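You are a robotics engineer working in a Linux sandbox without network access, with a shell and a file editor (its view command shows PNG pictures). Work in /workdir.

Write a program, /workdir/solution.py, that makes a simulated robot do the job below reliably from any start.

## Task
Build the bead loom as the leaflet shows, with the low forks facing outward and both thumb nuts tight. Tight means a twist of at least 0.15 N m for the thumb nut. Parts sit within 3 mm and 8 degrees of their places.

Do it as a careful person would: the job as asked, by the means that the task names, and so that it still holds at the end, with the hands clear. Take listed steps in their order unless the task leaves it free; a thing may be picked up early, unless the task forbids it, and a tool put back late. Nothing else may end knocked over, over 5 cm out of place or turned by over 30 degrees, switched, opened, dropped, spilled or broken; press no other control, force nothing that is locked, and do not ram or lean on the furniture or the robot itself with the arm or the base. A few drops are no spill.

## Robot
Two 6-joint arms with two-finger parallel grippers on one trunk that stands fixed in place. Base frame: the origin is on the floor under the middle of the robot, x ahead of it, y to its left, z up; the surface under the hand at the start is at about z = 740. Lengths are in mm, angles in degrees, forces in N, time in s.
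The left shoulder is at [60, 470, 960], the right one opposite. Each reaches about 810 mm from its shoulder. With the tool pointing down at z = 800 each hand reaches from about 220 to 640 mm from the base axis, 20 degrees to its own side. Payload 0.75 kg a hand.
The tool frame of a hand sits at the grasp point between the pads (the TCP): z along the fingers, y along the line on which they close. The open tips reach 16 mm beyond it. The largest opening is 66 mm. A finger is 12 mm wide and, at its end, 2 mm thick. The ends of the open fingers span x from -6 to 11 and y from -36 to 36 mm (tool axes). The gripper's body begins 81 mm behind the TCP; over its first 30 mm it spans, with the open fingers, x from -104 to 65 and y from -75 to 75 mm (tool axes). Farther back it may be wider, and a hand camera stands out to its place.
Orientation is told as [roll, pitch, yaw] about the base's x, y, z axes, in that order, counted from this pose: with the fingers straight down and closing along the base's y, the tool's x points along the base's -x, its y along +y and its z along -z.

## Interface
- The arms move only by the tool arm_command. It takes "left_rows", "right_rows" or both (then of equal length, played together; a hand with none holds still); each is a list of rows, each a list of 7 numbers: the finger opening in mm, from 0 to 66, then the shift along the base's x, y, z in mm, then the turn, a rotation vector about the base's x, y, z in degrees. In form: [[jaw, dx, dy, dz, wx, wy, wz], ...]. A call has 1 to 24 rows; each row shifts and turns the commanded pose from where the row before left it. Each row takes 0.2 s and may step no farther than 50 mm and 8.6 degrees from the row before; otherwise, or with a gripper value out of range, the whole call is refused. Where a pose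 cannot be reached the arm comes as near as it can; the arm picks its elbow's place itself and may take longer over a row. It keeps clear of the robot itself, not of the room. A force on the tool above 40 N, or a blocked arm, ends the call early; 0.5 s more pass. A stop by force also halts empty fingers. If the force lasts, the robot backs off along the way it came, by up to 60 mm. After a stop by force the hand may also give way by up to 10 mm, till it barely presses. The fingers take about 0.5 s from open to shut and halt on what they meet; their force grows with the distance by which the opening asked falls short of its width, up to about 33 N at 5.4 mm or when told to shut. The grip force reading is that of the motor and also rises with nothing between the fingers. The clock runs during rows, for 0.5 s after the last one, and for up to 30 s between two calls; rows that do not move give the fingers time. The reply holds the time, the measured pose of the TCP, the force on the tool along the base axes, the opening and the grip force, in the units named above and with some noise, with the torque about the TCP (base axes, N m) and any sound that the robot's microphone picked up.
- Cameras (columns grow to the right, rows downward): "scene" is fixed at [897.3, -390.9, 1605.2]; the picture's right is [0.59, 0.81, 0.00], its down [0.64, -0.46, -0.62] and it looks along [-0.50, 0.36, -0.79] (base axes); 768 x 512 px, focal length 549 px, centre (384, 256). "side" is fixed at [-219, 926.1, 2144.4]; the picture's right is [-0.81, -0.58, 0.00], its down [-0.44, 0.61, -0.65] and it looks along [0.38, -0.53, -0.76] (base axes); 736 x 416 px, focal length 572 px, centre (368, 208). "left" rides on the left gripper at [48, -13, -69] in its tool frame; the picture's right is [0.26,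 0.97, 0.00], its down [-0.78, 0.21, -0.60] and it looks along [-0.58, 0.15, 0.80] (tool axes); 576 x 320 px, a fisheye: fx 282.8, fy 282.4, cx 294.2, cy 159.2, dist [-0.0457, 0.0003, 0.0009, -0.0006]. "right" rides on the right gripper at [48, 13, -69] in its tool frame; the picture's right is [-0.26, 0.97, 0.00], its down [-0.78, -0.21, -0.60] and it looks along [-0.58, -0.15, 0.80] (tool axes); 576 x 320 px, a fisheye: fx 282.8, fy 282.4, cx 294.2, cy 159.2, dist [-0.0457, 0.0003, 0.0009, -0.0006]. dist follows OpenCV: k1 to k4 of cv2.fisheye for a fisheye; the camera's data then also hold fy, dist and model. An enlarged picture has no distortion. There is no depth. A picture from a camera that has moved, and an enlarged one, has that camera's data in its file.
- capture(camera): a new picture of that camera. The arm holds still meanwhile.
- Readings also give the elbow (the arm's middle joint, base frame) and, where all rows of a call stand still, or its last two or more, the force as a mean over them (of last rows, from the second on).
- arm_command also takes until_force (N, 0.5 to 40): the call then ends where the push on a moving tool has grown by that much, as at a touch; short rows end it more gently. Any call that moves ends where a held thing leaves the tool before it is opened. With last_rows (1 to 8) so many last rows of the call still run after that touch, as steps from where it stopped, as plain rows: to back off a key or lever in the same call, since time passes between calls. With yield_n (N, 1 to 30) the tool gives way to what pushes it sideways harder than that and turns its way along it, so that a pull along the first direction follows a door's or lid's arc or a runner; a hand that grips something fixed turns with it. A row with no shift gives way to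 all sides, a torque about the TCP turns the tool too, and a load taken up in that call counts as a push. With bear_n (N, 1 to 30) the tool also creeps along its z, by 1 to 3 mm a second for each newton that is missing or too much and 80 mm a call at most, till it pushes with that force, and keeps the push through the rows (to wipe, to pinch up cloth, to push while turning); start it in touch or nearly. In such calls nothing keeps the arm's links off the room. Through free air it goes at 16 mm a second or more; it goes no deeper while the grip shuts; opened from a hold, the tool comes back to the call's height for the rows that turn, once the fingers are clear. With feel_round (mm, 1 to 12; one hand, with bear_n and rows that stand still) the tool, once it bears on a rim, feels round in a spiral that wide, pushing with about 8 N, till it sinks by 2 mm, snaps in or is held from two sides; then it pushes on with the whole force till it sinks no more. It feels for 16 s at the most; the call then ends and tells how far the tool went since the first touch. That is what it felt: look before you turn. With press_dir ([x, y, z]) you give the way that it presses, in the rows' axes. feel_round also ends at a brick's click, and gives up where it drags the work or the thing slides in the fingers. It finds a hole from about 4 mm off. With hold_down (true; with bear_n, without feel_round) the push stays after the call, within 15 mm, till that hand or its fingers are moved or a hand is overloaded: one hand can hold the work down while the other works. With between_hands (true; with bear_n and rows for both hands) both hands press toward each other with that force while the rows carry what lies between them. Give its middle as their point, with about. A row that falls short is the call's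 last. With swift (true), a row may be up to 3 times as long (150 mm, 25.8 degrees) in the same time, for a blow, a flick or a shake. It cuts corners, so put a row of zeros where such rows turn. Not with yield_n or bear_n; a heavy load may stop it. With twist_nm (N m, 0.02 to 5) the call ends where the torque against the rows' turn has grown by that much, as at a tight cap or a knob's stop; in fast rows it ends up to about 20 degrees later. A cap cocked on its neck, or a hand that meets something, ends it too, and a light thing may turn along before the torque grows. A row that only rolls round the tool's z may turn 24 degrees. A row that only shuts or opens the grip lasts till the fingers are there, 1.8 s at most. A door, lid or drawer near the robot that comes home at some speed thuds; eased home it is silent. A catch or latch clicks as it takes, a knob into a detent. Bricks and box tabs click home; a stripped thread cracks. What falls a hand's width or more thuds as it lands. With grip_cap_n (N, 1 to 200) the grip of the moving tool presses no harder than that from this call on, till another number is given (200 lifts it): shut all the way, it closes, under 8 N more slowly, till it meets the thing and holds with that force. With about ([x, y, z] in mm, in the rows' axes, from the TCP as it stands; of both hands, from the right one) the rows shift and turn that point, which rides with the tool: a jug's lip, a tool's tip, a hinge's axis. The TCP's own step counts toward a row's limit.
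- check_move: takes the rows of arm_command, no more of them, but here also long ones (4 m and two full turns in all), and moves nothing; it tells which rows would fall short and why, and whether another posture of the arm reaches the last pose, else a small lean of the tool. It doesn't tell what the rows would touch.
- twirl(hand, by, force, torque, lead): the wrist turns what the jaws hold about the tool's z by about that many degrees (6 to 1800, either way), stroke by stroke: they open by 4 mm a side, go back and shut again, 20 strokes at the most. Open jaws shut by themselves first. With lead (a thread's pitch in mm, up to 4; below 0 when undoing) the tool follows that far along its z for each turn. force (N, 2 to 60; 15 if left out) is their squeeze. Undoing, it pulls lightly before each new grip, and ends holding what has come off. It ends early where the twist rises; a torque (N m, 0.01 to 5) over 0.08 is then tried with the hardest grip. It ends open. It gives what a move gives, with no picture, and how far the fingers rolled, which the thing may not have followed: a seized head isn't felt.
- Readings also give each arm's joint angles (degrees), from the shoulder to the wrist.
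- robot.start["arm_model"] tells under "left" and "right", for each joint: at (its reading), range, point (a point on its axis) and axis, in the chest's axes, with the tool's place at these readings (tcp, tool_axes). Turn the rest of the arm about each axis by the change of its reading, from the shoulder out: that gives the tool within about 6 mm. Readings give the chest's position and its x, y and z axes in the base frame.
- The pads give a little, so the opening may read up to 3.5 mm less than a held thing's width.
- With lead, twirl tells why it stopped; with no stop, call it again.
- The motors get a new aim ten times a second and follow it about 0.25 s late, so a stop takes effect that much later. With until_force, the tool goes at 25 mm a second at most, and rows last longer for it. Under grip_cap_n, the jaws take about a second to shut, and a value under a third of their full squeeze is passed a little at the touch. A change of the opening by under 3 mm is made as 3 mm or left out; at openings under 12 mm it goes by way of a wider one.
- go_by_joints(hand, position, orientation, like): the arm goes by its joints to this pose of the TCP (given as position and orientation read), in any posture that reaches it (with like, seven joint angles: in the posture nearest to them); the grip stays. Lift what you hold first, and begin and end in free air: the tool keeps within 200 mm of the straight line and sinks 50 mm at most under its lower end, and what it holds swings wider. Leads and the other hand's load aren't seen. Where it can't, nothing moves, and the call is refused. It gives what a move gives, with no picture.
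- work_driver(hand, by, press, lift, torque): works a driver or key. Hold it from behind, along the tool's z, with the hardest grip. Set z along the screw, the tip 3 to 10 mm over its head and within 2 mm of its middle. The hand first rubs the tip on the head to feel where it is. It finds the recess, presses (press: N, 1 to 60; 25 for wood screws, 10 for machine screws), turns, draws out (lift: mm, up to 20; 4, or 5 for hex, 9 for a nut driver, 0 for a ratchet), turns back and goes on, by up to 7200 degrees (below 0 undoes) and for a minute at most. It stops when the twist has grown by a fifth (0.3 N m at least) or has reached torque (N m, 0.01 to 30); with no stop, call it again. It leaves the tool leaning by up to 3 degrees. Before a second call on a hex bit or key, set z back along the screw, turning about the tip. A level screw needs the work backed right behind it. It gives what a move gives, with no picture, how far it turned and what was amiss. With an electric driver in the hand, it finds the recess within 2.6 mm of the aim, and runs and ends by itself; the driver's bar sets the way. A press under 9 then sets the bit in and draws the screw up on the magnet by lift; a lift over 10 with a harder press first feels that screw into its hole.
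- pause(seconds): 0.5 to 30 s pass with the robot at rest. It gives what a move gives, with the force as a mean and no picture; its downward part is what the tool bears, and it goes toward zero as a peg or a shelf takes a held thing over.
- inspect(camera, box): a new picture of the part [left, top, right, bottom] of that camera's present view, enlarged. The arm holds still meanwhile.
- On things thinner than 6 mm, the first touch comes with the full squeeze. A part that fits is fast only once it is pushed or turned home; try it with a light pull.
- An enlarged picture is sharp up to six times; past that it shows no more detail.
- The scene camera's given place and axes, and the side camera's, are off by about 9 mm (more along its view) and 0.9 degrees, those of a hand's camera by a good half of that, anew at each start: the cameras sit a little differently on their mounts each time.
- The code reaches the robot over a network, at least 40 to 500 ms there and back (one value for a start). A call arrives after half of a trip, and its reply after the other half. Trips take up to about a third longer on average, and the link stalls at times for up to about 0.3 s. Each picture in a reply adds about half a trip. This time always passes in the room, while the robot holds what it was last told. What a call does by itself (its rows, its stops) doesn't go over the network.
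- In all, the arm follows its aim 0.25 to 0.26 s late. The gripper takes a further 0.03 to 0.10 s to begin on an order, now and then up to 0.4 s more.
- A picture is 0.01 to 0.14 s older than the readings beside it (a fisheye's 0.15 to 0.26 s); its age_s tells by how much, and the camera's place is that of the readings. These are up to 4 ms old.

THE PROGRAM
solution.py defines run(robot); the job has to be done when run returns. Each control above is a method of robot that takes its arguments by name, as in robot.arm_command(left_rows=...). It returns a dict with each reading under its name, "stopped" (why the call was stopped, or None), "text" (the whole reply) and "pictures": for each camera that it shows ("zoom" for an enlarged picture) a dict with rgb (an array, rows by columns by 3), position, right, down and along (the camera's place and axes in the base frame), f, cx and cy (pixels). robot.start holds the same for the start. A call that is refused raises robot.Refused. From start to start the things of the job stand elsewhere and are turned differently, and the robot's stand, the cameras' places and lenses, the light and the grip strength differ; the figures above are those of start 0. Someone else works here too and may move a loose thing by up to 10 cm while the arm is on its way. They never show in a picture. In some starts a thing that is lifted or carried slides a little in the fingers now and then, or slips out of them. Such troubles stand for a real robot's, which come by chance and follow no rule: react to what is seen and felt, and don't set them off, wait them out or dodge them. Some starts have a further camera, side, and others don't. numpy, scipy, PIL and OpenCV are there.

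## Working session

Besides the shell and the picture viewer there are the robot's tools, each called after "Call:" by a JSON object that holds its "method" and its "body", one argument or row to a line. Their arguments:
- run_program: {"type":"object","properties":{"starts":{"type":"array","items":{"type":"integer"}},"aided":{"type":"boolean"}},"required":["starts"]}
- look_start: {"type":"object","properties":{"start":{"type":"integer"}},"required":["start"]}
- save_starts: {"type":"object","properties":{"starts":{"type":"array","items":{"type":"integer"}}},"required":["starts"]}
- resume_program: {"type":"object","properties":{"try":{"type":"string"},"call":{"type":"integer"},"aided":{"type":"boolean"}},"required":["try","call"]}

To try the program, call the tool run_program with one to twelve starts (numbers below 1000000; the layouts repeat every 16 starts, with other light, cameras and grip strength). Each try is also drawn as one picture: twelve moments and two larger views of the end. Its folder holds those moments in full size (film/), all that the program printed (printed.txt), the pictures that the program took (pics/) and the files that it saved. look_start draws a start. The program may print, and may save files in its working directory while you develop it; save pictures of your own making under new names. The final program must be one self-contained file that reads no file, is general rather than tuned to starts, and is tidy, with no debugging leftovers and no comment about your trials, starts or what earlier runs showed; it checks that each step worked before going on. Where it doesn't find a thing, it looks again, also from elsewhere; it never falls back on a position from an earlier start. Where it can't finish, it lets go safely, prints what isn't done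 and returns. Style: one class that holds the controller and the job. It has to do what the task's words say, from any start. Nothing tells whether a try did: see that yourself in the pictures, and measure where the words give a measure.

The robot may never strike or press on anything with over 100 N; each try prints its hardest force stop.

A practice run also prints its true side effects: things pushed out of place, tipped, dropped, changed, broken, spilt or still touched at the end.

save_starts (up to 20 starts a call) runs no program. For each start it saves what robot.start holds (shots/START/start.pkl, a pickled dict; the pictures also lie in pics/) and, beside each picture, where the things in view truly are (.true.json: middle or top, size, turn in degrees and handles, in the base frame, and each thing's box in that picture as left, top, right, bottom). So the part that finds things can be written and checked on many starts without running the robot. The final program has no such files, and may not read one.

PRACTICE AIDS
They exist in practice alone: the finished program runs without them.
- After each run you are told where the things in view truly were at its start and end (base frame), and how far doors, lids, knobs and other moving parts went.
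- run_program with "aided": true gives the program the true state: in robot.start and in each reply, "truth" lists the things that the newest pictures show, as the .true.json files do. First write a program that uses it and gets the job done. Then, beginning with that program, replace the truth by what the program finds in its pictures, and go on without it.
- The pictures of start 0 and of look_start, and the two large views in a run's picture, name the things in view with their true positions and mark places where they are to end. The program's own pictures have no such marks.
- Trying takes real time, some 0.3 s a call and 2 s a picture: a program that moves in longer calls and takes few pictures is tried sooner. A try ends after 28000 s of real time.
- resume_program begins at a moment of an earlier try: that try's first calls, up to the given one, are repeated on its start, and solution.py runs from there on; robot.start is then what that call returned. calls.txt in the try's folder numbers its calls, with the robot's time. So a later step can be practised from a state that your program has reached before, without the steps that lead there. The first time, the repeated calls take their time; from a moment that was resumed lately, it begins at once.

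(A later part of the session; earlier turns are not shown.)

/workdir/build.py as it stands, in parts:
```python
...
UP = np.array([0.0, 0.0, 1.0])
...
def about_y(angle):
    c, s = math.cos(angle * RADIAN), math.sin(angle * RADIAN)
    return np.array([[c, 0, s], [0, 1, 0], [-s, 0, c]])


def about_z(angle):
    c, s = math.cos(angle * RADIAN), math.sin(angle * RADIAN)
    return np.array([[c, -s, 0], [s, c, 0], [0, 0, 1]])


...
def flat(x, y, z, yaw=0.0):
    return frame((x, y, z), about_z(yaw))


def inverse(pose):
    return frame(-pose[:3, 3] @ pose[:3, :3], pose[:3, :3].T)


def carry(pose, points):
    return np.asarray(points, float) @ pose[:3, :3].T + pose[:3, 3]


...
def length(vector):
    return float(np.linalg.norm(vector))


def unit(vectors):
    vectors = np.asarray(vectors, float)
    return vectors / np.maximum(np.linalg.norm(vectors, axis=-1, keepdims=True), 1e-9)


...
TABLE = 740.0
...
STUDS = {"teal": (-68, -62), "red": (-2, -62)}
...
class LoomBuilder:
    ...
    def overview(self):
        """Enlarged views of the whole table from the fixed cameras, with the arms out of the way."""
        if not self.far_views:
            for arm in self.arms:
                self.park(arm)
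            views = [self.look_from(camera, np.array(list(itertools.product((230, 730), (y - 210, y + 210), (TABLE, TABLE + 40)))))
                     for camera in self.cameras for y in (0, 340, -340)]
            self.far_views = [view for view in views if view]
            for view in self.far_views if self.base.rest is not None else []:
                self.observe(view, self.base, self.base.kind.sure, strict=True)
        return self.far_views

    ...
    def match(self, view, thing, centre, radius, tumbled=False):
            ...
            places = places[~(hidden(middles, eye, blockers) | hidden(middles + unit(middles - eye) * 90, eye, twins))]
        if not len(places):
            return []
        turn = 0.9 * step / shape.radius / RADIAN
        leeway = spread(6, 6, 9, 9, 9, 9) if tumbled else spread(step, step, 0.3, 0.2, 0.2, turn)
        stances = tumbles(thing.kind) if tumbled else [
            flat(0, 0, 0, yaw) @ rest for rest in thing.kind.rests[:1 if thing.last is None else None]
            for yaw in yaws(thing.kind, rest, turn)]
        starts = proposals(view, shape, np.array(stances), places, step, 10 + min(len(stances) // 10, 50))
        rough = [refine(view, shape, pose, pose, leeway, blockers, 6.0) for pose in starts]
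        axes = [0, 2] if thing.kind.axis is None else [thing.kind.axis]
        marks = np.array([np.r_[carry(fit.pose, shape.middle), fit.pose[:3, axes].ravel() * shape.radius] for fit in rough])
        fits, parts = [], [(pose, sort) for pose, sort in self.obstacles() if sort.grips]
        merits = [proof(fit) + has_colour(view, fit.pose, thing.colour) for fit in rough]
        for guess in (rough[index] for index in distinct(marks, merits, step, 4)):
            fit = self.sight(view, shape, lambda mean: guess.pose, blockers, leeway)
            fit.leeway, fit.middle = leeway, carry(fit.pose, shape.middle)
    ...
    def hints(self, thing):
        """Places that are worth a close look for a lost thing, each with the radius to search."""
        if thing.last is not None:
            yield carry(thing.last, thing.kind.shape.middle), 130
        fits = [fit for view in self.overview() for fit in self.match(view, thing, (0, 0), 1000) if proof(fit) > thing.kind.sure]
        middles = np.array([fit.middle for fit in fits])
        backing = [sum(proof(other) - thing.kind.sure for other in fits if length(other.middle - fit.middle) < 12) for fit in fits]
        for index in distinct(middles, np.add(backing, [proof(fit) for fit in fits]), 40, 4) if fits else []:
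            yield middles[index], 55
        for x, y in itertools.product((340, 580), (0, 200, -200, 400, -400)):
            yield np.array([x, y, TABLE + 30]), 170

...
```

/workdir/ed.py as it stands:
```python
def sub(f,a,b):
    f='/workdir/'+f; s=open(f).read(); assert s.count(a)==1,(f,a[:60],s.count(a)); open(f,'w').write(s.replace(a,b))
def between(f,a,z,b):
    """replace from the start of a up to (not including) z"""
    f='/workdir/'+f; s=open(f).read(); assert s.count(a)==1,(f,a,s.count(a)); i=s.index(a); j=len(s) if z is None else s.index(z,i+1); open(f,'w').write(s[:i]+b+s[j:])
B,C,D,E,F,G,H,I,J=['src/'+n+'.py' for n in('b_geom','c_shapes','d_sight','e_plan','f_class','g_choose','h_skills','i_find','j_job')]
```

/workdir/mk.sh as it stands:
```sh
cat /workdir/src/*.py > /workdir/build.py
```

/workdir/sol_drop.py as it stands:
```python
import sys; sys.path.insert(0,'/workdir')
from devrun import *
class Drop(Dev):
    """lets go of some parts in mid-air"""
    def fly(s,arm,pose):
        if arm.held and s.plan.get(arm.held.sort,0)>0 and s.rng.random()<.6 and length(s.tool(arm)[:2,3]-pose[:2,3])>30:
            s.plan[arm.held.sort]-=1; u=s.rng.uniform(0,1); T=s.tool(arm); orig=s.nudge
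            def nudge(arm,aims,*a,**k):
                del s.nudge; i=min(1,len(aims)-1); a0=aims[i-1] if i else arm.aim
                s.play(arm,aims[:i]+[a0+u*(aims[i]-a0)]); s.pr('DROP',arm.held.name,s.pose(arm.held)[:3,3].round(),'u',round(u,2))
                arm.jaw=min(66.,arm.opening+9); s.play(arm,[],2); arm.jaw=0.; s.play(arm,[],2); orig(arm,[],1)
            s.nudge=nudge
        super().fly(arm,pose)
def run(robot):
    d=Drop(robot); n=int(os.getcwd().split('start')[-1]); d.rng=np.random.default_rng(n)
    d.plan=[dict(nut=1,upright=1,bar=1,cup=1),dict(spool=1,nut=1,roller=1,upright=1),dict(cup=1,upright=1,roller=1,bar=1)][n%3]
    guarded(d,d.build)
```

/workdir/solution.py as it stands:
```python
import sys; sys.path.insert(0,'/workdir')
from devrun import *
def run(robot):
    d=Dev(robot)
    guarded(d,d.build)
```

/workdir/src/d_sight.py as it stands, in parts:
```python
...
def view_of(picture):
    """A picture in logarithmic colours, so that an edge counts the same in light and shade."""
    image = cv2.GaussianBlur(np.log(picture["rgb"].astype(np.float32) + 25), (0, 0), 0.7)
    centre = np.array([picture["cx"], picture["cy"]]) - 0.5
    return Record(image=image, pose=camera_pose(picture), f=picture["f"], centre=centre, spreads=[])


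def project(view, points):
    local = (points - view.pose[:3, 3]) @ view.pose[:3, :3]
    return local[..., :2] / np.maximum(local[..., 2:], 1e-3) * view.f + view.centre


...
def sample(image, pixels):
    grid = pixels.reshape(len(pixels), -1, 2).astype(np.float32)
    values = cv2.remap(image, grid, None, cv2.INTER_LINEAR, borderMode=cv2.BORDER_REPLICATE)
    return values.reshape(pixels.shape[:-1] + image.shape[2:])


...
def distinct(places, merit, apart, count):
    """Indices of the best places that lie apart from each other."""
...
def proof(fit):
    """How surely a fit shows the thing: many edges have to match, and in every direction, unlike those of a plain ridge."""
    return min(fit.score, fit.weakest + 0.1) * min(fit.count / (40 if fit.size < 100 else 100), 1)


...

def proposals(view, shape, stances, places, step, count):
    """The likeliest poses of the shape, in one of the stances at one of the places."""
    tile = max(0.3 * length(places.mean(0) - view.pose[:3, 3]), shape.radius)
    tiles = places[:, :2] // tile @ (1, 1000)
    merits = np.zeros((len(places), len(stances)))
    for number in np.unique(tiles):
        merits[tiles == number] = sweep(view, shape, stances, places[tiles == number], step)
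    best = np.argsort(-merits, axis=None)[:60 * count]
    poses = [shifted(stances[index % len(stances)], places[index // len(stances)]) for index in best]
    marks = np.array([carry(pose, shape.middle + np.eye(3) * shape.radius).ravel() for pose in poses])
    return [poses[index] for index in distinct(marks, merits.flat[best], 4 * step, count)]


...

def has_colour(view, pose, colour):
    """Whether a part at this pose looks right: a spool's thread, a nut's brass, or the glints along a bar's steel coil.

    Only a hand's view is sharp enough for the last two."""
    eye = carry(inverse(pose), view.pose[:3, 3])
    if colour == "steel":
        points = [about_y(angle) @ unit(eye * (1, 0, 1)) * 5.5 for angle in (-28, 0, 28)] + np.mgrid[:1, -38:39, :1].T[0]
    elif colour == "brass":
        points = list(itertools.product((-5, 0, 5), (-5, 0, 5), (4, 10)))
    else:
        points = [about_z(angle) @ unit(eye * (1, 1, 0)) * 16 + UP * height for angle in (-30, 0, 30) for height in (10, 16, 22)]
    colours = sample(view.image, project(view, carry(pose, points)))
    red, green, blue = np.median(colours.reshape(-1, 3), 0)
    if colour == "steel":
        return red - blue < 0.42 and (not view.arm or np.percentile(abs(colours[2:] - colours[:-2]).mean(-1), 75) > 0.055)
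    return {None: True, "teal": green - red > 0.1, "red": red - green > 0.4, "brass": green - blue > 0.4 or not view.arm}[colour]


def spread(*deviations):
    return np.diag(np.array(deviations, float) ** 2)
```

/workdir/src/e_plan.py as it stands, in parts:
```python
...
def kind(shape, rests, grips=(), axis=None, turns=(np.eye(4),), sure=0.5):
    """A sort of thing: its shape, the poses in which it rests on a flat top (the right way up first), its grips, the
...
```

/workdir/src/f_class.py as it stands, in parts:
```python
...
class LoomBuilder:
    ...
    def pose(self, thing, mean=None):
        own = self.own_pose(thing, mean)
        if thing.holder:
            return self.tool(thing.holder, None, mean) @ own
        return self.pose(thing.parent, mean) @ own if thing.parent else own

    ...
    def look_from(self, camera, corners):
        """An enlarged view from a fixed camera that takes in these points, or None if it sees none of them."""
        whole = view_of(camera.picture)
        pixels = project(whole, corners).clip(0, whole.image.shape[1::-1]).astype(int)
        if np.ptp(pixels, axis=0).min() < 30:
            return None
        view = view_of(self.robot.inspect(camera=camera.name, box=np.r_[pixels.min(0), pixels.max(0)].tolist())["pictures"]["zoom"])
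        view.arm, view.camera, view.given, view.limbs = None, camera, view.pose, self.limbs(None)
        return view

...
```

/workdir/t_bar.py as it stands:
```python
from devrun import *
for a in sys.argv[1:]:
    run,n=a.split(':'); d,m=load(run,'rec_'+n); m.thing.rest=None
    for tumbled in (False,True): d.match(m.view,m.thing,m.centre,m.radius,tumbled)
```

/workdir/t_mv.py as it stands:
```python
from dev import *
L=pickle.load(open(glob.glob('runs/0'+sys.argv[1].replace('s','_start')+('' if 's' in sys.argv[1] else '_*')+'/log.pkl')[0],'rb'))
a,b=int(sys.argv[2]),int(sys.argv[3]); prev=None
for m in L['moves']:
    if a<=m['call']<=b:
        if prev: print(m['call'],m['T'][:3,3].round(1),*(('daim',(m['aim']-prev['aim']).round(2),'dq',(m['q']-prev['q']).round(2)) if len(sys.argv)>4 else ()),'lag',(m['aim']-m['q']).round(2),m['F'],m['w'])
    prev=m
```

View /workdir/v/a.png

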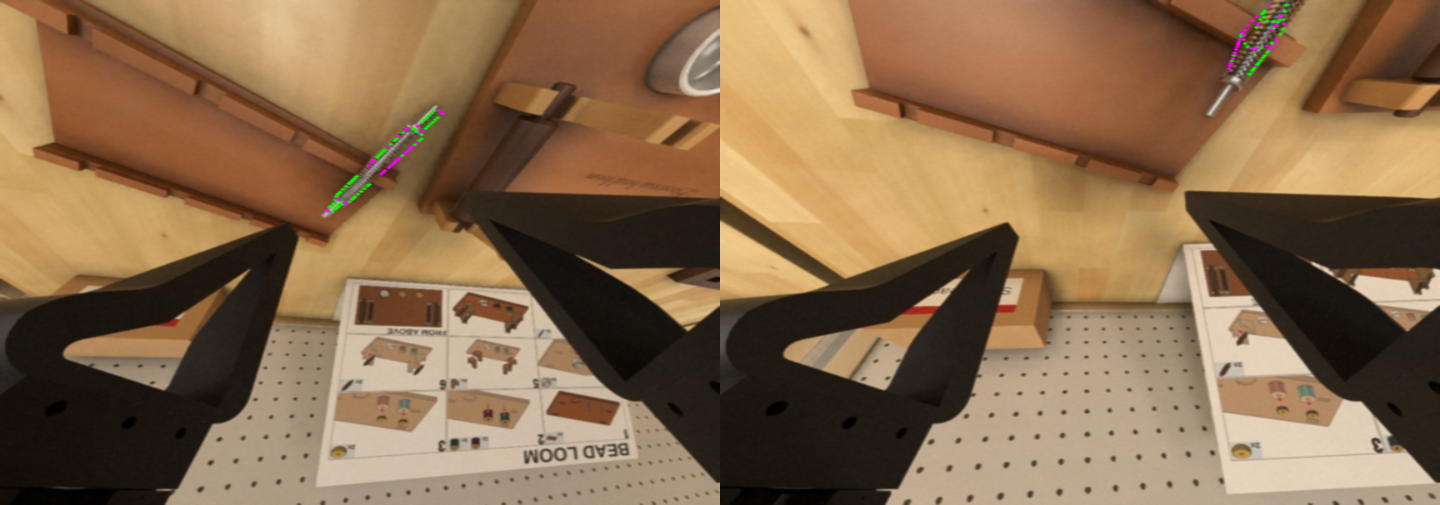

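```bash
cd /workdir; python3 - <<'E'
from ed import *
sub(D,'''def proposals(view, shape, stances, places, step, count):
    """The likeliest poses of the shape, in one of the stances at one of the places."""''','''def proposals(view, shape, colour, stances, places, step):
    """The likeliest poses of a shape of this colour, in one of the stances at one of the places."""
    count = 10 + min(len(stances) // 10, 50)''')
sub(D,"""    return [poses[index] for index in distinct(marks, merits.flat[best], 4 * step, count)]""",
"""    merits = merits.flat[best] + [has_colour(view, pose, colour) for pose in poses]
    return [poses[index] for index in distinct(marks, merits, 4 * step, count)]""")
sub(I,"proposals(view, shape, np.array(stances), places, step, 10 + min(len(stances) // 10, 50))","proposals(view, shape, thing.colour, np.array(stances), places, step)")
between(D,"def has_colour","def spread(",'''def has_colour(view, pose, colour):
    """Whether a part at this pose looks right: a spool's thread, a nut's brass, or the glints along a bar's steel coil.

    Only a hand's view is sharp enough for the brass and the glints."""
    eye = carry(inverse(pose), view.pose[:3, 3])

    def colours_at(points):
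        colours = sample(view.image, project(view, carry(pose, points)))
        return colours, *np.median(colours.reshape(-1, 3), 0)

    if colour == "steel":
        facing = [about_y(angle) @ unit(eye * (1, 0, 1)) * 5.5 for angle in (-28, 0, 28)]
        colours, red, _, blue = colours_at(np.arange(-38, 39)[:, None, None] * np.array([0, 1, 0]) + facing)
        return red - blue < 0.42 and (not view.arm or np.percentile(abs(colours[2:] - colours[:-2]).mean(-1), 75) > 0.055)
    if colour == "brass" and view.arm:
        _, _, green, blue = colours_at(list(itertools.product((-5, 0, 5), (-5, 0, 5), (4, 10))))
        return green - blue > 0.4
    if colour in STUDS:
        facing = [about_z(angle) @ unit(eye * (1, 1, 0)) * 16 for angle in (-30, 0, 30)]
        _, red, green, _ = colours_at([point + UP * height for point in facing for height in (10, 16, 22)])
        return green - red > 0.1 if colour == "teal" else red - green > 0.4
    return True


''')
sub(F,"""        view = view_of(self.robot.inspect(camera=camera.name, box=np.r_[pixels.min(0), pixels.max(0)].tolist())["pictures"]["zoom"])
""","""        box = np.r_[pixels.min(0), pixels.max(0)].tolist()
        view = view_of(self.robot.inspect(camera=camera.name, box=box)["pictures"]["zoom"])
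""")
sub(I,"""            views = [self.look_from(camera, np.array(list(itertools.product((230, 730), (y - 210, y + 210), (TABLE, TABLE + 40)))))
                     for camera in self.cameras for y in (0, 340, -340)]
""","""            corners = np.array(list(itertools.product((230, 730), (-210, 210), (TABLE, TABLE + 40))))
            views = [self.look_from(camera, corners + (0, y, 0)) for camera in self.cameras for y in (0, 340, -340)]
""")
sub(I,"""        backing = [sum(proof(other) - thing.kind.sure for other in fits if length(other.middle - fit.middle) < 12) for fit in fits]
        for index in distinct(middles, np.add(backing, [proof(fit) for fit in fits]), 40, 4) if fits else []:
""","""        merits = [proof(fit) + sum(proof(other) - thing.kind.sure for other in fits if length(other.middle - fit.middle) < 12)
                  for fit in fits]
        for index in distinct(middles, merits, 40, 4) if fits else []:
""")
E
sh mk.sh; awk 'length>130{print FILENAME": "FNR": "length}' src/*.py; python3 t_bar.py 49s41:128 49s41:131 49s41:142 | cut -c1-170; awk '/DROP spring/{f=1} f' runs/049_start44/log.txt | grep "DROP\|REPORT\|MOVE\|PULL\|RAKE\|RECOG\|settle\|!!\|lower\|spring bar score" | cut -c1-130 | head -24; awk '/DROP warp/{f=1} f' runs/049_start43/log.txt | grep "DROP\|REPORT\|MOVE\|PULL\|RAKE\|RECOG\|settle\|!!" | cut -c1-130 | head -12
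```

```text
[0]   match spring bar pic128 close 1s 0.45@433,-235,28/71/t0 0.40@453,-238,12/74/t0 0.38@453,-238,12/74/t0 0.34@454,-237,6/74/t0
[0]   match spring bar pic128 close tumbled 2s 0.54@434,-235,16/-71/t115 0.42@432,-235,18/-75/t63 0.40@437,-235,10/-100/t73 0.39@436,-235,11/4/t76
[0]   match spring bar pic131 close 1s 0.51@418,-229,12/77/t0 0.42@421,-227,6/77/t0
[0]   match spring bar pic131 close tumbled 1s 0.33@442,-256,63/-56/t91
[0]   match spring bar pic142 close 1s
[0]   match spring bar pic142 close tumbled 1s 0.55@742,-71,43/171/t89 0.53@750,-77,38/141/t95
[1172] DROP spring bar [ 531. -226.  840.] u 0.34
[1175] REPORT Setback: the spring bar has left the fingers.
[1182]   fit279 pic138 spring bar score 0.62 proof 0.58 n 135 sur 1.0 [-0.  -0.   0.5  0.3 -0.1  0. ]
[1185]   fit280 pic139 spring bar score 0.39 proof 0.22 n 103 sur 2.2 [ 1.5 -0.   0.4 -0.1 -0.1 -0. ]
[1188]   fit281 pic140 spring bar score 0.51 proof 0.42 n 103 sur 1.2 [-0.4  0.6 -0.2 -0.1  0.1  0. ]
[1188] RECOG spring bar True [ 533. -226.  840.] 130
[1188] MOVE spring bar [ 552. -273.  759.] right lean -10 w 12 cost 0.7 to seat [-109.   30.   86.]
[1191]   fit283 pic141 spring bar score 0.55 proof 0.51 n 102 sur 0.8 [ 0.5  0.1  0.1 -0.  -0.2  0.2]
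[1198]   settle 0 [ 0.7  -0.98] rot [-0.1  0.5 -0.1] 6 calls
[1210]   settle 18.5 [ 0.45 19.17] rot [ 0.2 -0.   0.1] 3 calls
[1216]   lower [ 0.81 14.51] F [-0.8 -2.6  8.5] 6 calls
[1222]   lower [3.64 4.33] F [-1.4  0.3  6.8] 2 calls
[1237]   settle 18.5 [ 0.68 17.49] rot [-0.2  0.6 -0.4] 6 calls
[1246]   lower [4.46 4.78] F [-2.9 -4.8 10.9] 9 calls
[1256]   fit297 pic146 spring bar score 0.61 proof 0.45 n 126 sur 1.7 [ 0.9  0.  -0.2 -0.2  0.9  0.6]
[1256] MOVE spring bar [ 489. -300.  769.] right lean 0 w 12 cost 7.3 to table [ 356. -100.  746.]
[1259]   fit298 pic147 spring bar score 0.46 proof 0.16 n 116 sur 2.5 [ 1.2 -0.7  0.4 -0.1 -0.1 -0.2]
[1266]   settle 0 [ 0.69 -0.11] rot [-0.   0.1  0.1] 6 calls
[1268] REPORT Setback: the grip on the spring bar missed.
[1275]   fit300 pic148 spring bar score 0.15 proof 0.15 n 64 sur 2.5 [ 0.8  4.3 -3.2 -0.5 -2.4 -1.7]
[1275] RECOG spring bar False [ 489. -300.  769.] 130
[1286] RECOG spring bar False [493.  80. 746.] 55
[1291]   fit310 pic156 spring bar score 0.67 proof 0.28 n 87 sur 1.3 [ -2.6  10.7 -12.3   2.5  11.3   2.4]
[1294]   fit311 pic157 spring bar score 0.72 proof 0.19 n 38 sur 3.6 [  7.1   5.5 -15.2 -20.6  -7.7  -9.2]
[849] DROP warp roller [558. -40. 887.] u 0.96
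[852] REPORT Setback: the warp roller has left the fingers.
[858] RECOG warp roller True [560. -40. 888.] 130
[858] MOVE warp roller [ 587. -226.  762.] right lean -10 w 22 cost 3.9 to seat [139.  30.  51.]
[868]   settle 0 [ 0.77 -0.68] rot [-0.3 -0.7 -0.4] 5 calls
[884]   settle 23.0 [ 0.35 17.49] rot [-0.1 -0.1 -0. ] 7 calls
[897] RAKE warp roller [700. -59. 750.]
[897] REPORT Setback: the warp roller does not get to its place.
[907] RECOG warp roller True [700. -59. 750.] 130
[907] RAKE warp roller [701. -59. 750.]
[907] REPORT Setback: the warp roller does not get to its place.
[917] RECOG warp roller True [701. -59. 750.] 130
```

```bash
cd /workdir; cp sol_drop.py solution.py; python3 -c "import solution"
```

```text
(no output)
```

Call:
{"method": "run_program", "body": {
  "starts": [41,44,42,47,50,51]
}}

```text
start 41: the program ran to its end; ended at 1368 s after 947 calls; force stops 0; side effects: none; picture: runs/051_start41/film.png
truly, at the start (base frame, mm): loom base middle [401.0, -8.0, 773.0], turned -92.0 degrees; loom upright middle [492.0, 377.0, 790.0], turned -91.0 degrees; loom upright middle [420.0, 378.0, 790.0], turned -91.0 degrees; loom upright middle [491.0, 281.0, 790.0], turned -91.0 degrees; loom upright middle [419.0, 282.0, 790.0], turned -91.0 degrees; warp roller middle [489.0, -250.0, 761.0], turned -108.0 degrees; spring bar middle [473.0, -298.0, 759.0], turned -108.0 degrees; warp roller middle [458.0, -345.0, 761.0], turned -108.0 degrees; spring bar middle [442.0, -393.0, 759.0], turned -108.0 degrees; teal thread spool middle [301.0, 212.0, 758.0], turned 159.0 degrees; red thread spool middle [556.0, -170.0, 758.0], turned -88.0 degrees; bead cup middle [274.0, -282.0, 754.0], turned -170.0 degrees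; thumb nut middle [293.0, 324.0, 746.0], turned 46.0 degrees; thumb nut middle [267.0, -464.0, 746.0], turned -118.0 degrees; parts block middle [456.0, 334.0, 749.0], turned -91.0 degrees; bar cradle middle [465.0, -322.0, 751.0], turned -108.0 degrees
truly, at the end (base frame, mm): loom base middle [365.0, -22.0, 773.0], turned -84.0 degrees; loom upright middle [358.0, -150.0, 792.0], turned -84.0 degrees; loom upright middle [432.0, 111.0, 792.0], turned 96.0 degrees; loom upright middle [333.0, 102.0, 792.0], turned 96.0 degrees; loom upright middle [457.0, -139.0, 792.0], turned -84.0 degrees; warp roller middle [409.0, -158.0, 791.0], turned -84.0 degrees; spring bar middle [385.0, 90.0, 827.0], turned -84.0 degrees; warp roller middle [383.0, 120.0, 791.0], turned 96.0 degrees; spring bar middle [407.0, -127.0, 827.0], turned -84.0 degrees; teal thread spool middle [297.0, 39.0, 778.0], turned 136.0 degrees; red thread spool middle [303.0, -26.0, 778.0], turned -70.0 degrees; bead cup middle [312.0, -93.0, 767.0], turned -164.0 degrees; thumb nut middle [296.0, 39.0, 802.0], turned 122.0 degrees; thumb nut middle [303.0, -26.0, 802.0], turned 54.0 degrees; white earring box middle [322.0, -818.0, 753.0], turned -94.0 degrees; red ring box middle [325.0, -900.0, 758.0], turned -85.0 degrees
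Setback: the warp roller has left the fingers.
Setback: the warp roller does not get to its place.
Setback: the spring bar has left the fingers.
The loom is built.

start 44: the program ran to its end; ended at 1603 s after 1090 calls; force stops 0; side effects: none; picture: runs/051_start44/film.png
truly, at the start (base frame, mm): loom base middle [459.0, -39.0, 773.0], turned 174.0 degrees; loom upright middle [603.0, 361.0, 790.0], turned -114.0 degrees; loom upright middle [538.0, 390.0, 790.0], turned -114.0 degrees; loom upright middle [564.0, 273.0, 790.0], turned -114.0 degrees; loom upright middle [499.0, 303.0, 790.0], turned -114.0 degrees; warp roller middle [566.0, -220.0, 761.0], turned -102.0 degrees; spring bar middle [555.0, -269.0, 759.0], turned -102.0 degrees; warp roller middle [545.0, -318.0, 761.0], turned -102.0 degrees; spring bar middle [534.0, -367.0, 759.0], turned -102.0 degrees; teal thread spool middle [356.0, 212.0, 758.0], turned 141.0 degrees; red thread spool middle [385.0, -224.0, 758.0], turned 121.0 degrees; bead cup middle [326.0, -347.0, 754.0], turned 159.0 degrees; thumb nut middle [619.0, 192.0, 746.0], turned -68.0 degrees; thumb nut middle [365.0, -278.0, 746.0], turned -73.0 degrees; parts block middle [553.0, 335.0, 749.0], turned -114.0 degrees; bar cradle middle [550.0, -294.0, 751.0], turned -102.0 degrees
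truly, at the end (base frame, mm): loom base middle [407.0, 42.0, 773.0], turned -177.0 degrees; loom upright middle [285.0, -44.0, 792.0], turned -177.0 degrees; loom upright middle [532.0, 69.0, 792.0], turned 3.0 degrees; loom upright middle [280.0, 56.0, 792.0], turned -177.0 degrees; loom upright middle [537.0, -31.0, 792.0], turned 3.0 degrees; warp roller middle [547.0, 20.0, 791.0], turned 3.0 degrees; spring bar middle [518.0, 19.0, 827.0], turned 3.0 degrees; warp roller middle [270.0, 7.0, 791.0], turned -177.0 degrees; spring bar middle [300.0, 6.0, 827.0], turned -177.0 degrees; teal thread spool middle [471.0, 107.0, 778.0], turned 168.0 degrees; red thread spool middle [406.0, 105.0, 778.0], turned -40.0 degrees; bead cup middle [338.0, 99.0, 767.0], turned -21.0 degrees; thumb nut middle [406.0, 104.0, 802.0], turned 55.0 degrees; thumb nut middle [472.0, 108.0, 802.0], turned 82.0 degrees; white earring box middle [422.0, -818.0, 753.0], turned -94.0 degrees; teal bracelet box middle [335.0, -930.0, 753.0], turned -88.0 degrees
Setback: the bead cup has left the fingers.
Setback: the upright has left the fingers.
Setback: the warp roller has left the fingers.
Setback: the warp roller does not get to its place.
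Setback: the warp roller does not get to its place.
Setback: the warp roller does not get to its place.
Setback: the spring bar has left the fingers.
The loom is built.

start 42: the program ran to its end; ended at 3819 s after 1896 calls; force stops 0; side effects: none; picture: runs/051_start42/film.png
truly, at the start (base frame, mm): loom base middle [472.0, 45.0, 773.0], turned 79.0 degrees; loom upright middle [602.0, 377.0, 790.0], turned -107.0 degrees; loom upright middle [533.0, 399.0, 790.0], turned -107.0 degrees; loom upright middle [574.0, 286.0, 790.0], turned -107.0 degrees; loom upright middle [505.0, 307.0, 790.0], turned -107.0 degrees; warp roller middle [513.0, -189.0, 761.0], turned -109.0 degrees; spring bar middle [496.0, -236.0, 759.0], turned -109.0 degrees; warp roller middle [480.0, -283.0, 761.0], turned -109.0 degrees; spring bar middle [464.0, -331.0, 759.0], turned -109.0 degrees; teal thread spool middle [428.0, 432.0, 758.0], turned 148.0 degrees; red thread spool middle [652.0, -131.0, 758.0], turned -63.0 degrees; bead cup middle [315.0, -306.0, 754.0], turned -94.0 degrees; thumb nut middle [397.0, 342.0, 746.0], turned 60.0 degrees; thumb nut middle [303.0, -15.0, 746.0], turned 117.0 degrees; parts block middle [555.0, 346.0, 749.0], turned -107.0 degrees; bar cradle middle [488.0, -260.0, 751.0], turned -109.0 degrees
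truly, at the end (base frame, mm): loom base middle [357.0, 132.0, 773.0], turned 92.0 degrees; loom upright middle [272.0, 255.0, 792.0], turned 93.0 degrees; loom upright middle [372.0, 259.0, 792.0], turned 92.0 degrees; loom upright middle [283.0, 3.0, 792.0], turned -88.0 degrees; loom upright middle [383.0, 7.0, 792.0], turned -88.0 degrees; warp roller middle [322.0, 270.0, 791.0], turned 93.0 degrees; spring bar middle [332.0, 22.0, 827.0], turned -87.0 degrees; warp roller middle [334.0, -8.0, 791.0], turned -87.0 degrees; spring bar middle [348.0, -2.0, 807.0], turned -90.0 degrees; teal thread spool middle [422.0, 66.0, 778.0], turned 108.0 degrees; red thread spool middle [420.0, 133.0, 778.0], turned -11.0 degrees; bead cup middle [415.0, 200.0, 767.0], turned 40.0 degrees; thumb nut middle [422.0, 67.0, 802.0], turned 171.0 degrees; thumb nut middle [419.0, 133.0, 802.0], turned 9.0 degrees; white earring box middle [422.0, -768.0, 753.0], turned -94.0 degrees; teal bracelet box middle [335.0, -880.0, 753.0], turned -88.0 degrees
Setback: the bar cradle has moved.
Setback: the thumb nut has left the fingers.
Setback: the bead cup has left the fingers.
Setback: the upright has left the fingers.
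Setback: the upright does not get to its place.
Setback: the spring bar has left the fingers.
Setback: the spring bar is not found.
Setback: the spring bar is not seen where it should be.
Setback: the spring bar is not found.
Setback: the spring bar is not found.
Setback: the spring bar is not found.
Setback: the spring bar does not get to its place.
Setback: the spring bar is not found.
Setback: the spring bar is not found.
Not done: one spring bar is not in its place

start 47: the program ran to its end; ended at 1982 s after 1093 calls; force stops 0; side effects: none; picture: runs/051_start47/film.png
truly, at the start (base frame, mm): loom base middle [438.0, 86.0, 773.0], turned -13.0 degrees; loom upright middle [583.0, 374.0, 790.0], turned -106.0 degrees; loom upright middle [514.0, 393.0, 790.0], turned -106.0 degrees; loom upright middle [557.0, 281.0, 790.0], turned -106.0 degrees; loom upright middle [488.0, 301.0, 790.0], turned -106.0 degrees; warp roller middle [480.0, -174.0, 761.0], turned -90.0 degrees; spring bar middle [480.0, -224.0, 759.0], turned -90.0 degrees; warp roller middle [480.0, -274.0, 761.0], turned -90.0 degrees; spring bar middle [480.0, -324.0, 759.0], turned -90.0 degrees; teal thread spool middle [272.0, 361.0, 758.0], turned -152.0 degrees; red thread spool middle [326.0, -333.0, 758.0], turned 48.0 degrees; bead cup middle [599.0, -98.0, 754.0], turned 104.0 degrees; thumb nut middle [417.0, 501.0, 746.0], turned -33.0 degrees; thumb nut middle [329.0, -180.0, 746.0], turned 35.0 degrees; white earring box middle [372.0, -768.0, 753.0], turned -94.0 degrees; parts block middle [536.0, 341.0, 749.0], turned -106.0 degrees
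truly, at the end (base frame, mm): loom base middle [413.0, 111.0, 773.0], turned 59.0 degrees; loom upright middle [587.0, 377.0, 790.0], turned -107.0 degrees; loom upright middle [518.0, 399.0, 790.0], turned -107.0 degrees; loom upright middle [558.0, 286.0, 790.0], turned -107.0 degrees; loom upright middle [490.0, 307.0, 790.0], turned -107.0 degrees; warp roller middle [480.0, -174.0, 761.0], turned -90.0 degrees; spring bar middle [480.0, -224.0, 759.0], turned -90.0 degrees; warp roller middle [480.0, -274.0, 761.0], turned -90.0 degrees; spring bar middle [480.0, -324.0, 759.0], turned -90.0 degrees; teal thread spool middle [432.0, 22.0, 778.0], turned 154.0 degrees; red thread spool middle [465.0, 78.0, 778.0], turned -125.0 degrees; bead cup middle [390.0, 138.0, 774.0], turned -167.0 degrees; thumb nut middle [466.0, 78.0, 802.0], turned 92.0 degrees; thumb nut middle [432.0, 21.0, 802.0], turned -149.0 degrees; white earring box middle [372.0, -768.0, 753.0], turned -94.0 degrees; teal bracelet box middle [285.0, -880.0, 753.0], turned -88.0 degrees
Setback: the bead cup does not go in.
Setback: the bead cup does not get to its place.
Setback: the bead cup does not get to its place.
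Setback: the bead cup does not get to its place.
Setback: the bead cup does not get to its place.
Setback: the bead cup does not get to its place.
Setback: the bead cup does not get to its place.
Setback: the bead cup does not get to its place.
Setback: the bead cup does not get to its place.
Setback: the bead cup does not get to its place.
Setback: the base has moved.
Setback: the bead cup does not get to its place.
Setback: the base has moved.
Setback: the bead cup does not get to its place.
Not done: one bead cup is not in its place; one upright is not in its place; one upright is not in its place; one upright is not in its place; one upright is not in its place; one warp roller is not in its place; one warp roller is not in its place; one spring bar is not in its place; one spring bar is not in its place

start 50: the program ran to its end; ended at 1598 s after 1096 calls; force stops 0; side effects: none; picture: runs/051_start50/film.png
truly, at the start (base frame, mm): loom base middle [483.0, -105.0, 773.0], turned 44.0 degrees; loom upright middle [528.0, 244.0, 790.0], turned -83.0 degrees; loom upright middle [457.0, 236.0, 790.0], turned -83.0 degrees; loom upright middle [540.0, 149.0, 790.0], turned -83.0 degrees; loom upright middle [468.0, 140.0, 790.0], turned -83.0 degrees; warp roller middle [573.0, -349.0, 761.0], turned -90.0 degrees; spring bar middle [573.0, -400.0, 759.0], turned -90.0 degrees; warp roller middle [573.0, -449.0, 761.0], turned -90.0 degrees; spring bar middle [573.0, -500.0, 759.0], turned -90.0 degrees; teal thread spool middle [667.0, 148.0, 758.0], turned -88.0 degrees; red thread spool middle [424.0, -327.0, 758.0], turned -112.0 degrees; bead cup middle [420.0, -487.0, 754.0], turned 89.0 degrees; thumb nut middle [616.0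, 293.0, 746.0], turned 67.0 degrees; thumb nut middle [436.0, -382.0, 746.0], turned 129.0 degrees; bar cradle middle [573.0, -425.0, 751.0], turned -90.0 degrees; leaflet middle [787.0, -177.0, 873.0], turned -93.0 degrees
truly, at the end (base frame, mm): loom base middle [361.0, -97.0, 773.0], turned 90.0 degrees; loom upright middle [381.0, 29.0, 792.0], turned 90.0 degrees; loom upright middle [281.0, -223.0, 792.0], turned -90.0 degrees; loom upright middle [280.0, 29.0, 792.0], turned 90.0 degrees; loom upright middle [381.0, -223.0, 792.0], turned -90.0 degrees; warp roller middle [331.0, 42.0, 791.0], turned -90.0 degrees; spring bar middle [332.0, 12.0, 827.0], turned -89.0 degrees; warp roller middle [331.0, -235.0, 791.0], turned -90.0 degrees; spring bar middle [332.0, -206.0, 827.0], turned -90.0 degrees; teal thread spool middle [423.0, -165.0, 778.0], turned -100.0 degrees; red thread spool middle [423.0, -99.0, 778.0], turned -91.0 degrees; bead cup middle [421.0, -30.0, 767.0], turned -152.0 degrees; thumb nut middle [423.0, -99.0, 802.0], turned 113.0 degrees; thumb nut middle [423.0, -165.0, 802.0], turned -101.0 degrees; white earring box middle [422.0, -918.0, 753.0], turned -94.0 degrees
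Setback: the upright has left the fingers.
Setback: the warp roller has left the fingers.
Setback: the spring bar has left the fingers.
The loom is built.

start 51: the program ran to its end; ended at 1459 s after 953 calls; force stops 0; side effects: none; picture: runs/051_start51/film.png
truly, at the start (base frame, mm): loom base middle [378.0, -14.0, 773.0], turned 94.0 degrees; loom upright middle [585.0, 336.0, 790.0], turned -64.0 degrees; loom upright middle [521.0, 304.0, 790.0], turned -64.0 degrees; loom upright middle [628.0, 250.0, 790.0], turned -64.0 degrees; loom upright middle [563.0, 218.0, 790.0], turned -64.0 degrees; warp roller middle [495.0, -248.0, 761.0], turned -82.0 degrees; spring bar middle [502.0, -297.0, 759.0], turned -82.0 degrees; warp roller middle [509.0, -347.0, 761.0], turned -82.0 degrees; spring bar middle [517.0, -396.0, 759.0], turned -82.0 degrees; teal thread spool middle [302.0, 219.0, 758.0], turned 23.0 degrees; red thread spool middle [591.0, -140.0, 758.0], turned -12.0 degrees; bead cup middle [326.0, -371.0, 754.0], turned -147.0 degrees; thumb nut middle [396.0, 224.0, 746.0], turned -76.0 degrees; thumb nut middle [383.0, -302.0, 746.0], turned 106.0 degrees; bar cradle middle [506.0, -323.0, 751.0], turned -82.0 degrees; parts block middle [572.0, 281.0, 749.0], turned -64.0 degrees
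truly, at the end (base frame, mm): loom base middle [380.0, -10.0, 773.0], turned 90.0 degrees; loom upright middle [585.0, 336.0, 790.0], turned -64.0 degrees; loom upright middle [521.0, 304.0, 790.0], turned -64.0 degrees; loom upright middle [628.0, 250.0, 790.0], turned -64.0 degrees; loom upright middle [563.0, 218.0, 790.0], turned -64.0 degrees; warp roller middle [495.0, -248.0, 761.0], turned -82.0 degrees; spring bar middle [502.0, -297.0, 759.0], turned -82.0 degrees; warp roller middle [509.0, -347.0, 761.0], turned -82.0 degrees; spring bar middle [517.0, -396.0, 759.0], turned -82.0 degrees; teal thread spool middle [441.0, -79.0, 778.0], turned 36.0 degrees; red thread spool middle [441.0, -12.0, 778.0], turned 165.0 degrees; bead cup middle [895.0, -251.0, 761.0], turned 158.0 degrees; thumb nut middle [442.0, -78.0, 802.0], turned -6.0 degrees; thumb nut middle [442.0, -12.0, 802.0], turned -120.0 degrees; white earring box middle [422.0, -818.0, 753.0], turned -94.0 degrees; teal bracelet box middle [335.0, -930.0, 753.0], turned -88.0 degrees
Setback: the thumb nut has left the fingers.
Setback: the bead cup has left the fingers.
Setback: the bead cup does not get to its place.
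Setback: the bead cup does not get to its place.
Setback: the bead cup does not get to its place.
Setback: the bead cup does not get to its place.
Setback: the bead cup does not get to its place.
Setback: the bead cup does not get to its place.
Setback: the bead cup does not get to its place.
Setback: the base has moved.
Setback: the bead cup does not get to its place.
Setback: the bead cup does not get to its place.
Setback: the bead cup does not get to its place.
Setback: the bead cup does not get to its place.
Not done: one bead cup is not in its place; one upright is not in its place; one upright is not in its place; one upright is not in its place; one upright is not in its place; one warp roller is not in its place; one warp roller is not in its place; one spring bar is not in its place; one spring bar is not in its place
```

```bash
cd /workdir; awk '/MOVE bead cup.*seat/{f=1} f' runs/051_start47/log.txt | grep -v "base score" | cut -c1-130 | head -16;  grep "does not go in" -B3 -A22 runs/051_start47/log.txt | grep -v "base score" | cut -c1-150; grep "PULL\|pulled\|DROP" runs/051_start47/log.txt | cut -c1-110 | head
```

```text
[508] MOVE bead cup [597. -97. 740.] right lean -27 w 42 cost 2.6 to seat [ 66. -60.  13.]
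[511]   fit118 pic61 bead cup score 0.89 proof 0.89 n 151 sur 1.0 [ 0.1 -0.1  0.1  0.  -0.1 -6.8]
[516]   settle 0 [ 1.07 -1.85] rot [ 0.5  0.6 -0.1] 4 calls
[522]   fit120 pic62 bead cup(held) score 0.69 proof 0.69 n 149 sur 1.2 [ 0.3 -0.1 -0.3  0.2 -0.7  0. ]
[522]   fit121 pic62 bead cup(held) score 0.69 proof 0.69 n 148 sur 1.0 [ 0.3 -0.1 -0.2  0.3 -0.8  0. ]
[524]   fit123 pic63 bead cup(held) score 0.71 proof 0.71 n 151 sur 0.3 [-0.1  0.1 -0.   0.1  0.1 -0. ]
[524]   fit124 pic63 bead cup(held) score 0.71 proof 0.71 n 152 sur 0.3 [-0.1  0.1 -0.   0.1  0.1  0. ]
[529]   settle 9.0 [0.36 7.5 ] rot [-0.3 -0.4 -0.3] 4 calls
[536]   lower [1.11 2.94] F [-2.3 -4.9 12.3] 7 calls
[537]   STIR 2.0 [1.06 2.99]
[538]   STIR 4.0 [2.46 3.02]
[539]   STIR 6.0 [0.73 2.89]
[540]   STIR 8.0 [1.02 2.87]
[546]   fit126 pic64 bead cup(held) score 0.68 proof 0.68 n 147 sur 1.5 [ 0.1 -0.7 -0.1 -3.1  0.  -0. ]
[546]   fit127 pic64 bead cup(held) score 0.68 proof 0.68 n 147 sur 0.4 [ 0.1 -0.8 -0.1 -3.2  0.   0. ]
[548]   fit129 pic65 bead cup(held) score 0.71 proof 0.71 n 148 sur 0.1 [ 0.  -0.   0.1  0.  -0.   0. ]
[616]   STIR 4.0 [2.45 2.81]
[617]   STIR 6.0 [0.95 2.75]
[618]   STIR 8.0 [0.74 2.69]
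[621] REPORT Setback: the bead cup does not go in.
[640]   lower [2.59 6.41] F [ -6.6 -12.7   8.1] 13 calls
[651]   fit144 pic70 bead cup score 0.71 proof 0.71 n 56 sur 5.1 [ -2.5   3.2 -16.6  -0.9   0.2   0. ]
[654]   fit145 pic71 bead cup score 0.85 proof 0.85 n 104 sur 4.2 [ 1.9 -2.5  1.8 -0.2 -1.1  0.2]
[654] RECOG bead cup True [403. 106. 779.] 130
[654] RAKE bead cup [455.   9. 737.]
[661]   settle 4 [0.78 2.76] rot [-0.5 -0.2  0.2] 5 calls
[664]   lower [ 2.42 -3.21] F [-2.4  4.6  2. ] 3 calls
[671] REPORT Setback: the bead cup does not get to its place.
[678]   fit147 pic72 bar cradle score 0.59 proof 0.57 n 109 sur 2.3 [ 0.7 -0.7  1.5  0.1 -0.   0.1]
[678]   fit148 pic72 bead cup score 0.84 proof 0.84 n 101 sur 4.9 [ -3.    2.8 -15.6   0.5   0.6   0. ]
[681]   fit149 pic73 bead cup score 0.85 proof 0.85 n 104 sur 2.2 [ 0.5 -0.2  1.7  0.3  0.   0. ]
[681] RECOG bead cup True [455.   9. 751.] 130
[681] RAKE bead cup [447.  19. 738.]
[687]   settle 4 [0.77 2.21] rot [-0.4  0.1  0.2] 4 calls
[690]   lower [ 1.06 -0.87] F [-4.7  4.6  2.3] 3 calls
[697] REPORT Setback: the bead cup does not get to its place.
[704]   fit151 pic74 bead cup score 0.88 proof 0.88 n 109 sur 4.2 [ -2.9   2.3 -13.3   0.8   0.8   0. ]
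[707]   fit152 pic75 bead cup score 0.86 proof 0.86 n 106 sur 1.2 [-0.9  1.   0.8  0.7  0.5 -0. ]
[707] RECOG bead cup True [447.  19. 753.] 130
[60] PULL left [-122.   80.   20.] [434.9  87.3 -12.4] -> [388.6  75.3   1.8]
[94]   pulled [395.2  74.4   1. ]
[765] PULL left [-122.   80.   20.] [372.6  96.8   1.7] -> [394.   63.9   8.6]
[793]   pulled [385.2  69.6   9.8]
[847] PULL right [-122.  -20.   20.] [375.7  78.6  11.2] -> [418.   -1.8  39. ]
[890]   pulled [410.   16.2  34. ]
[890] PULL left [122. -20.  20.] [410.   16.2  34. ] -> [405.2  67.   48.4]
[929]   pulled [401.5  64.5  47. ]
```

```bash
cd /workdir; grep "does not go in" -B60 -A3 runs/051_start47/log.txt | grep "fit\|lower\|settle" | tail -22 | cut -c1-120;  python3 - <<'E'
import cv2,numpy as np
L=[123,129,141,144]
ims=[cv2.resize(cv2.imread(f'runs/051_start47/fits/{n:03d}.jpg'),(720,505)) for n in L]
cv2.imwrite('v/a.png',np.vstack([np.hstack(ims[i:i+2]) for i in (0,2)]))
E
python3 t_mv.py 51s47 527 537 | cut -c1-150
```

```text
[559]   lower [0.61 6.16] F [-7.  -8.9 10.1] 5 calls
[561]   lower [0.59 3.48] F [-5.5 -5.6  9.2] 1 calls
[570]   fit131 pic66 base score 0.89 proof 0.89 n 109 sur 1.2 [-0.  -1.   0.1  0.   0.1  0. ]
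[570]   fit132 pic66 bead cup(held) score 0.68 proof 0.68 n 146 sur 1.1 [ 0.2 -0.2 -0.1 -1.7 -0.1  0. ]
[570]   fit133 pic66 bead cup(held) score 0.68 proof 0.68 n 145 sur 0.7 [ 0.2 -0.2 -0.1 -1.7 -0.2  0. ]
[572]   fit134 pic67 base score 0.84 proof 0.80 n 95 sur 0.8 [ 0.1  0.1  0.1 -0.   0.  -0.1]
[572]   fit135 pic67 bead cup(held) score 0.70 proof 0.70 n 145 sur 0.4 [-0.  -0.3  0.  -0.3  0.1 -0. ]
[572]   fit136 pic67 bead cup(held) score 0.70 proof 0.70 n 144 sur 0.2 [-0.1 -0.3  0.  -0.3  0.1 -0. ]
[584]   settle 9.0 [0.17 7.09] rot [0.7 0.3 0. ] 11 calls
[588]   lower [1.33 6.05] F [ -9.9 -10.5   7.7] 4 calls
[590]   lower [1.2  3.48] F [-5.8 -4.2  8.5] 1 calls
[599]   fit137 pic68 base score 0.90 proof 0.90 n 120 sur 1.2 [ 0.3 -0.3 -0.1  0.1  0.1  0.2]
[599]   fit138 pic68 bead cup(held) score 0.68 proof 0.68 n 144 sur 0.6 [ 0.  -0.  -0.1 -0.8  0.2 -0. ]
[599]   fit139 pic68 bead cup(held) score 0.68 proof 0.68 n 144 sur 0.4 [ 0.  -0.  -0.1 -0.8  0.2 -0. ]
[601]   fit140 pic69 base score 0.86 proof 0.69 n 80 sur 0.6 [ 0.   0.1  0.1 -0.  -0.  -0. ]
[601]   fit141 pic69 bead cup(held) score 0.65 proof 0.65 n 145 sur 0.7 [-0.1 -0.3 -0.3 -0.9  0.1 -0. ]
[601]   fit142 pic69 bead cup(held) score 0.66 proof 0.66 n 146 sur 0.4 [-0.1 -0.3 -0.3 -1.   0.2 -0. ]
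[608]   settle 9.0 [0.75 4.45] rot [-0.9 -0.9 -0.4] 6 calls
[614]   lower [0.87 2.52] F [-8.4 -9.8 11.5] 6 calls
[640]   lower [2.59 6.41] F [ -6.6 -12.7   8.1] 13 calls
[651]   fit143 pic70 base score 0.90 proof 0.90 n 173 sur 1.0 [-0.6 -0.7 -0.4  0.1  0.   0.1]
[651]   fit144 pic70 bead cup score 0.71 proof 0.71 n 56 sur 5.1 [ -2.5   3.2 -16.6  -0.9   0.2   0. ]
527 [454.3   4.6 787.6] lag [ 0.07 -0.49 -0.51  0.23  0.22 -0.94] [-2.3, -1.4, 2.7] 41.2
528 [454.1   3.9 784.2] lag [ 0.13 -0.69 -0.52 -0.08  0.07  0.1 ] [0.6, 2.2, 1.1] 41.2
529 [455.5   4.  784.2] lag [ 0.09 -0.68 -0.51  0.26  0.26 -0.63] [3.6, 3.3, 1.0] 41.2
530 [455.1   3.7 783.8] lag [ 0.08 -0.42 -0.56  0.45 -0.04 -0.59] [1.8, 2.2, 1.5] 41.2
531 [455.4   3.9 782.4] lag [ 0.11 -0.35 -0.52  0.46 -0.16 -0.39] [0.7, 2.1, 3.0] 41.2
532 [455.5   3.6 779.6] lag [ 0.12 -0.31 -0.65  0.53 -0.05 -0.34] [-1.5, -1.5, 4.6] 41.2
533 [455.7   4.6 779.8] lag [ 0.09 -0.11 -0.54  0.46 -0.16 -0.32] [-0.9, 0.8, 4.8] 41.2
534 [455.9   4.8 779.7] lag [ 0.08  0.16 -0.63  0.5  -0.19 -0.41] [0.9, -0.6, 7.8] 41.2
535 [455.9   4.8 779.7] lag [ 0.13  0.41 -0.64  0.38 -0.45 -0.35] [-6.8, -8.3, 10.5] 41.2
536 [456.    4.9 779.6] lag [ 0.12  0.65 -0.62  0.51 -0.65 -0.61] [-2.3, -4.9, 12.3] 41.2
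537 [456.    4.8 779.6] lag [ 0.2   0.61 -0.56  0.12 -0.5   0.06] [-4.1, -7.7, 11.9] 41.2
```

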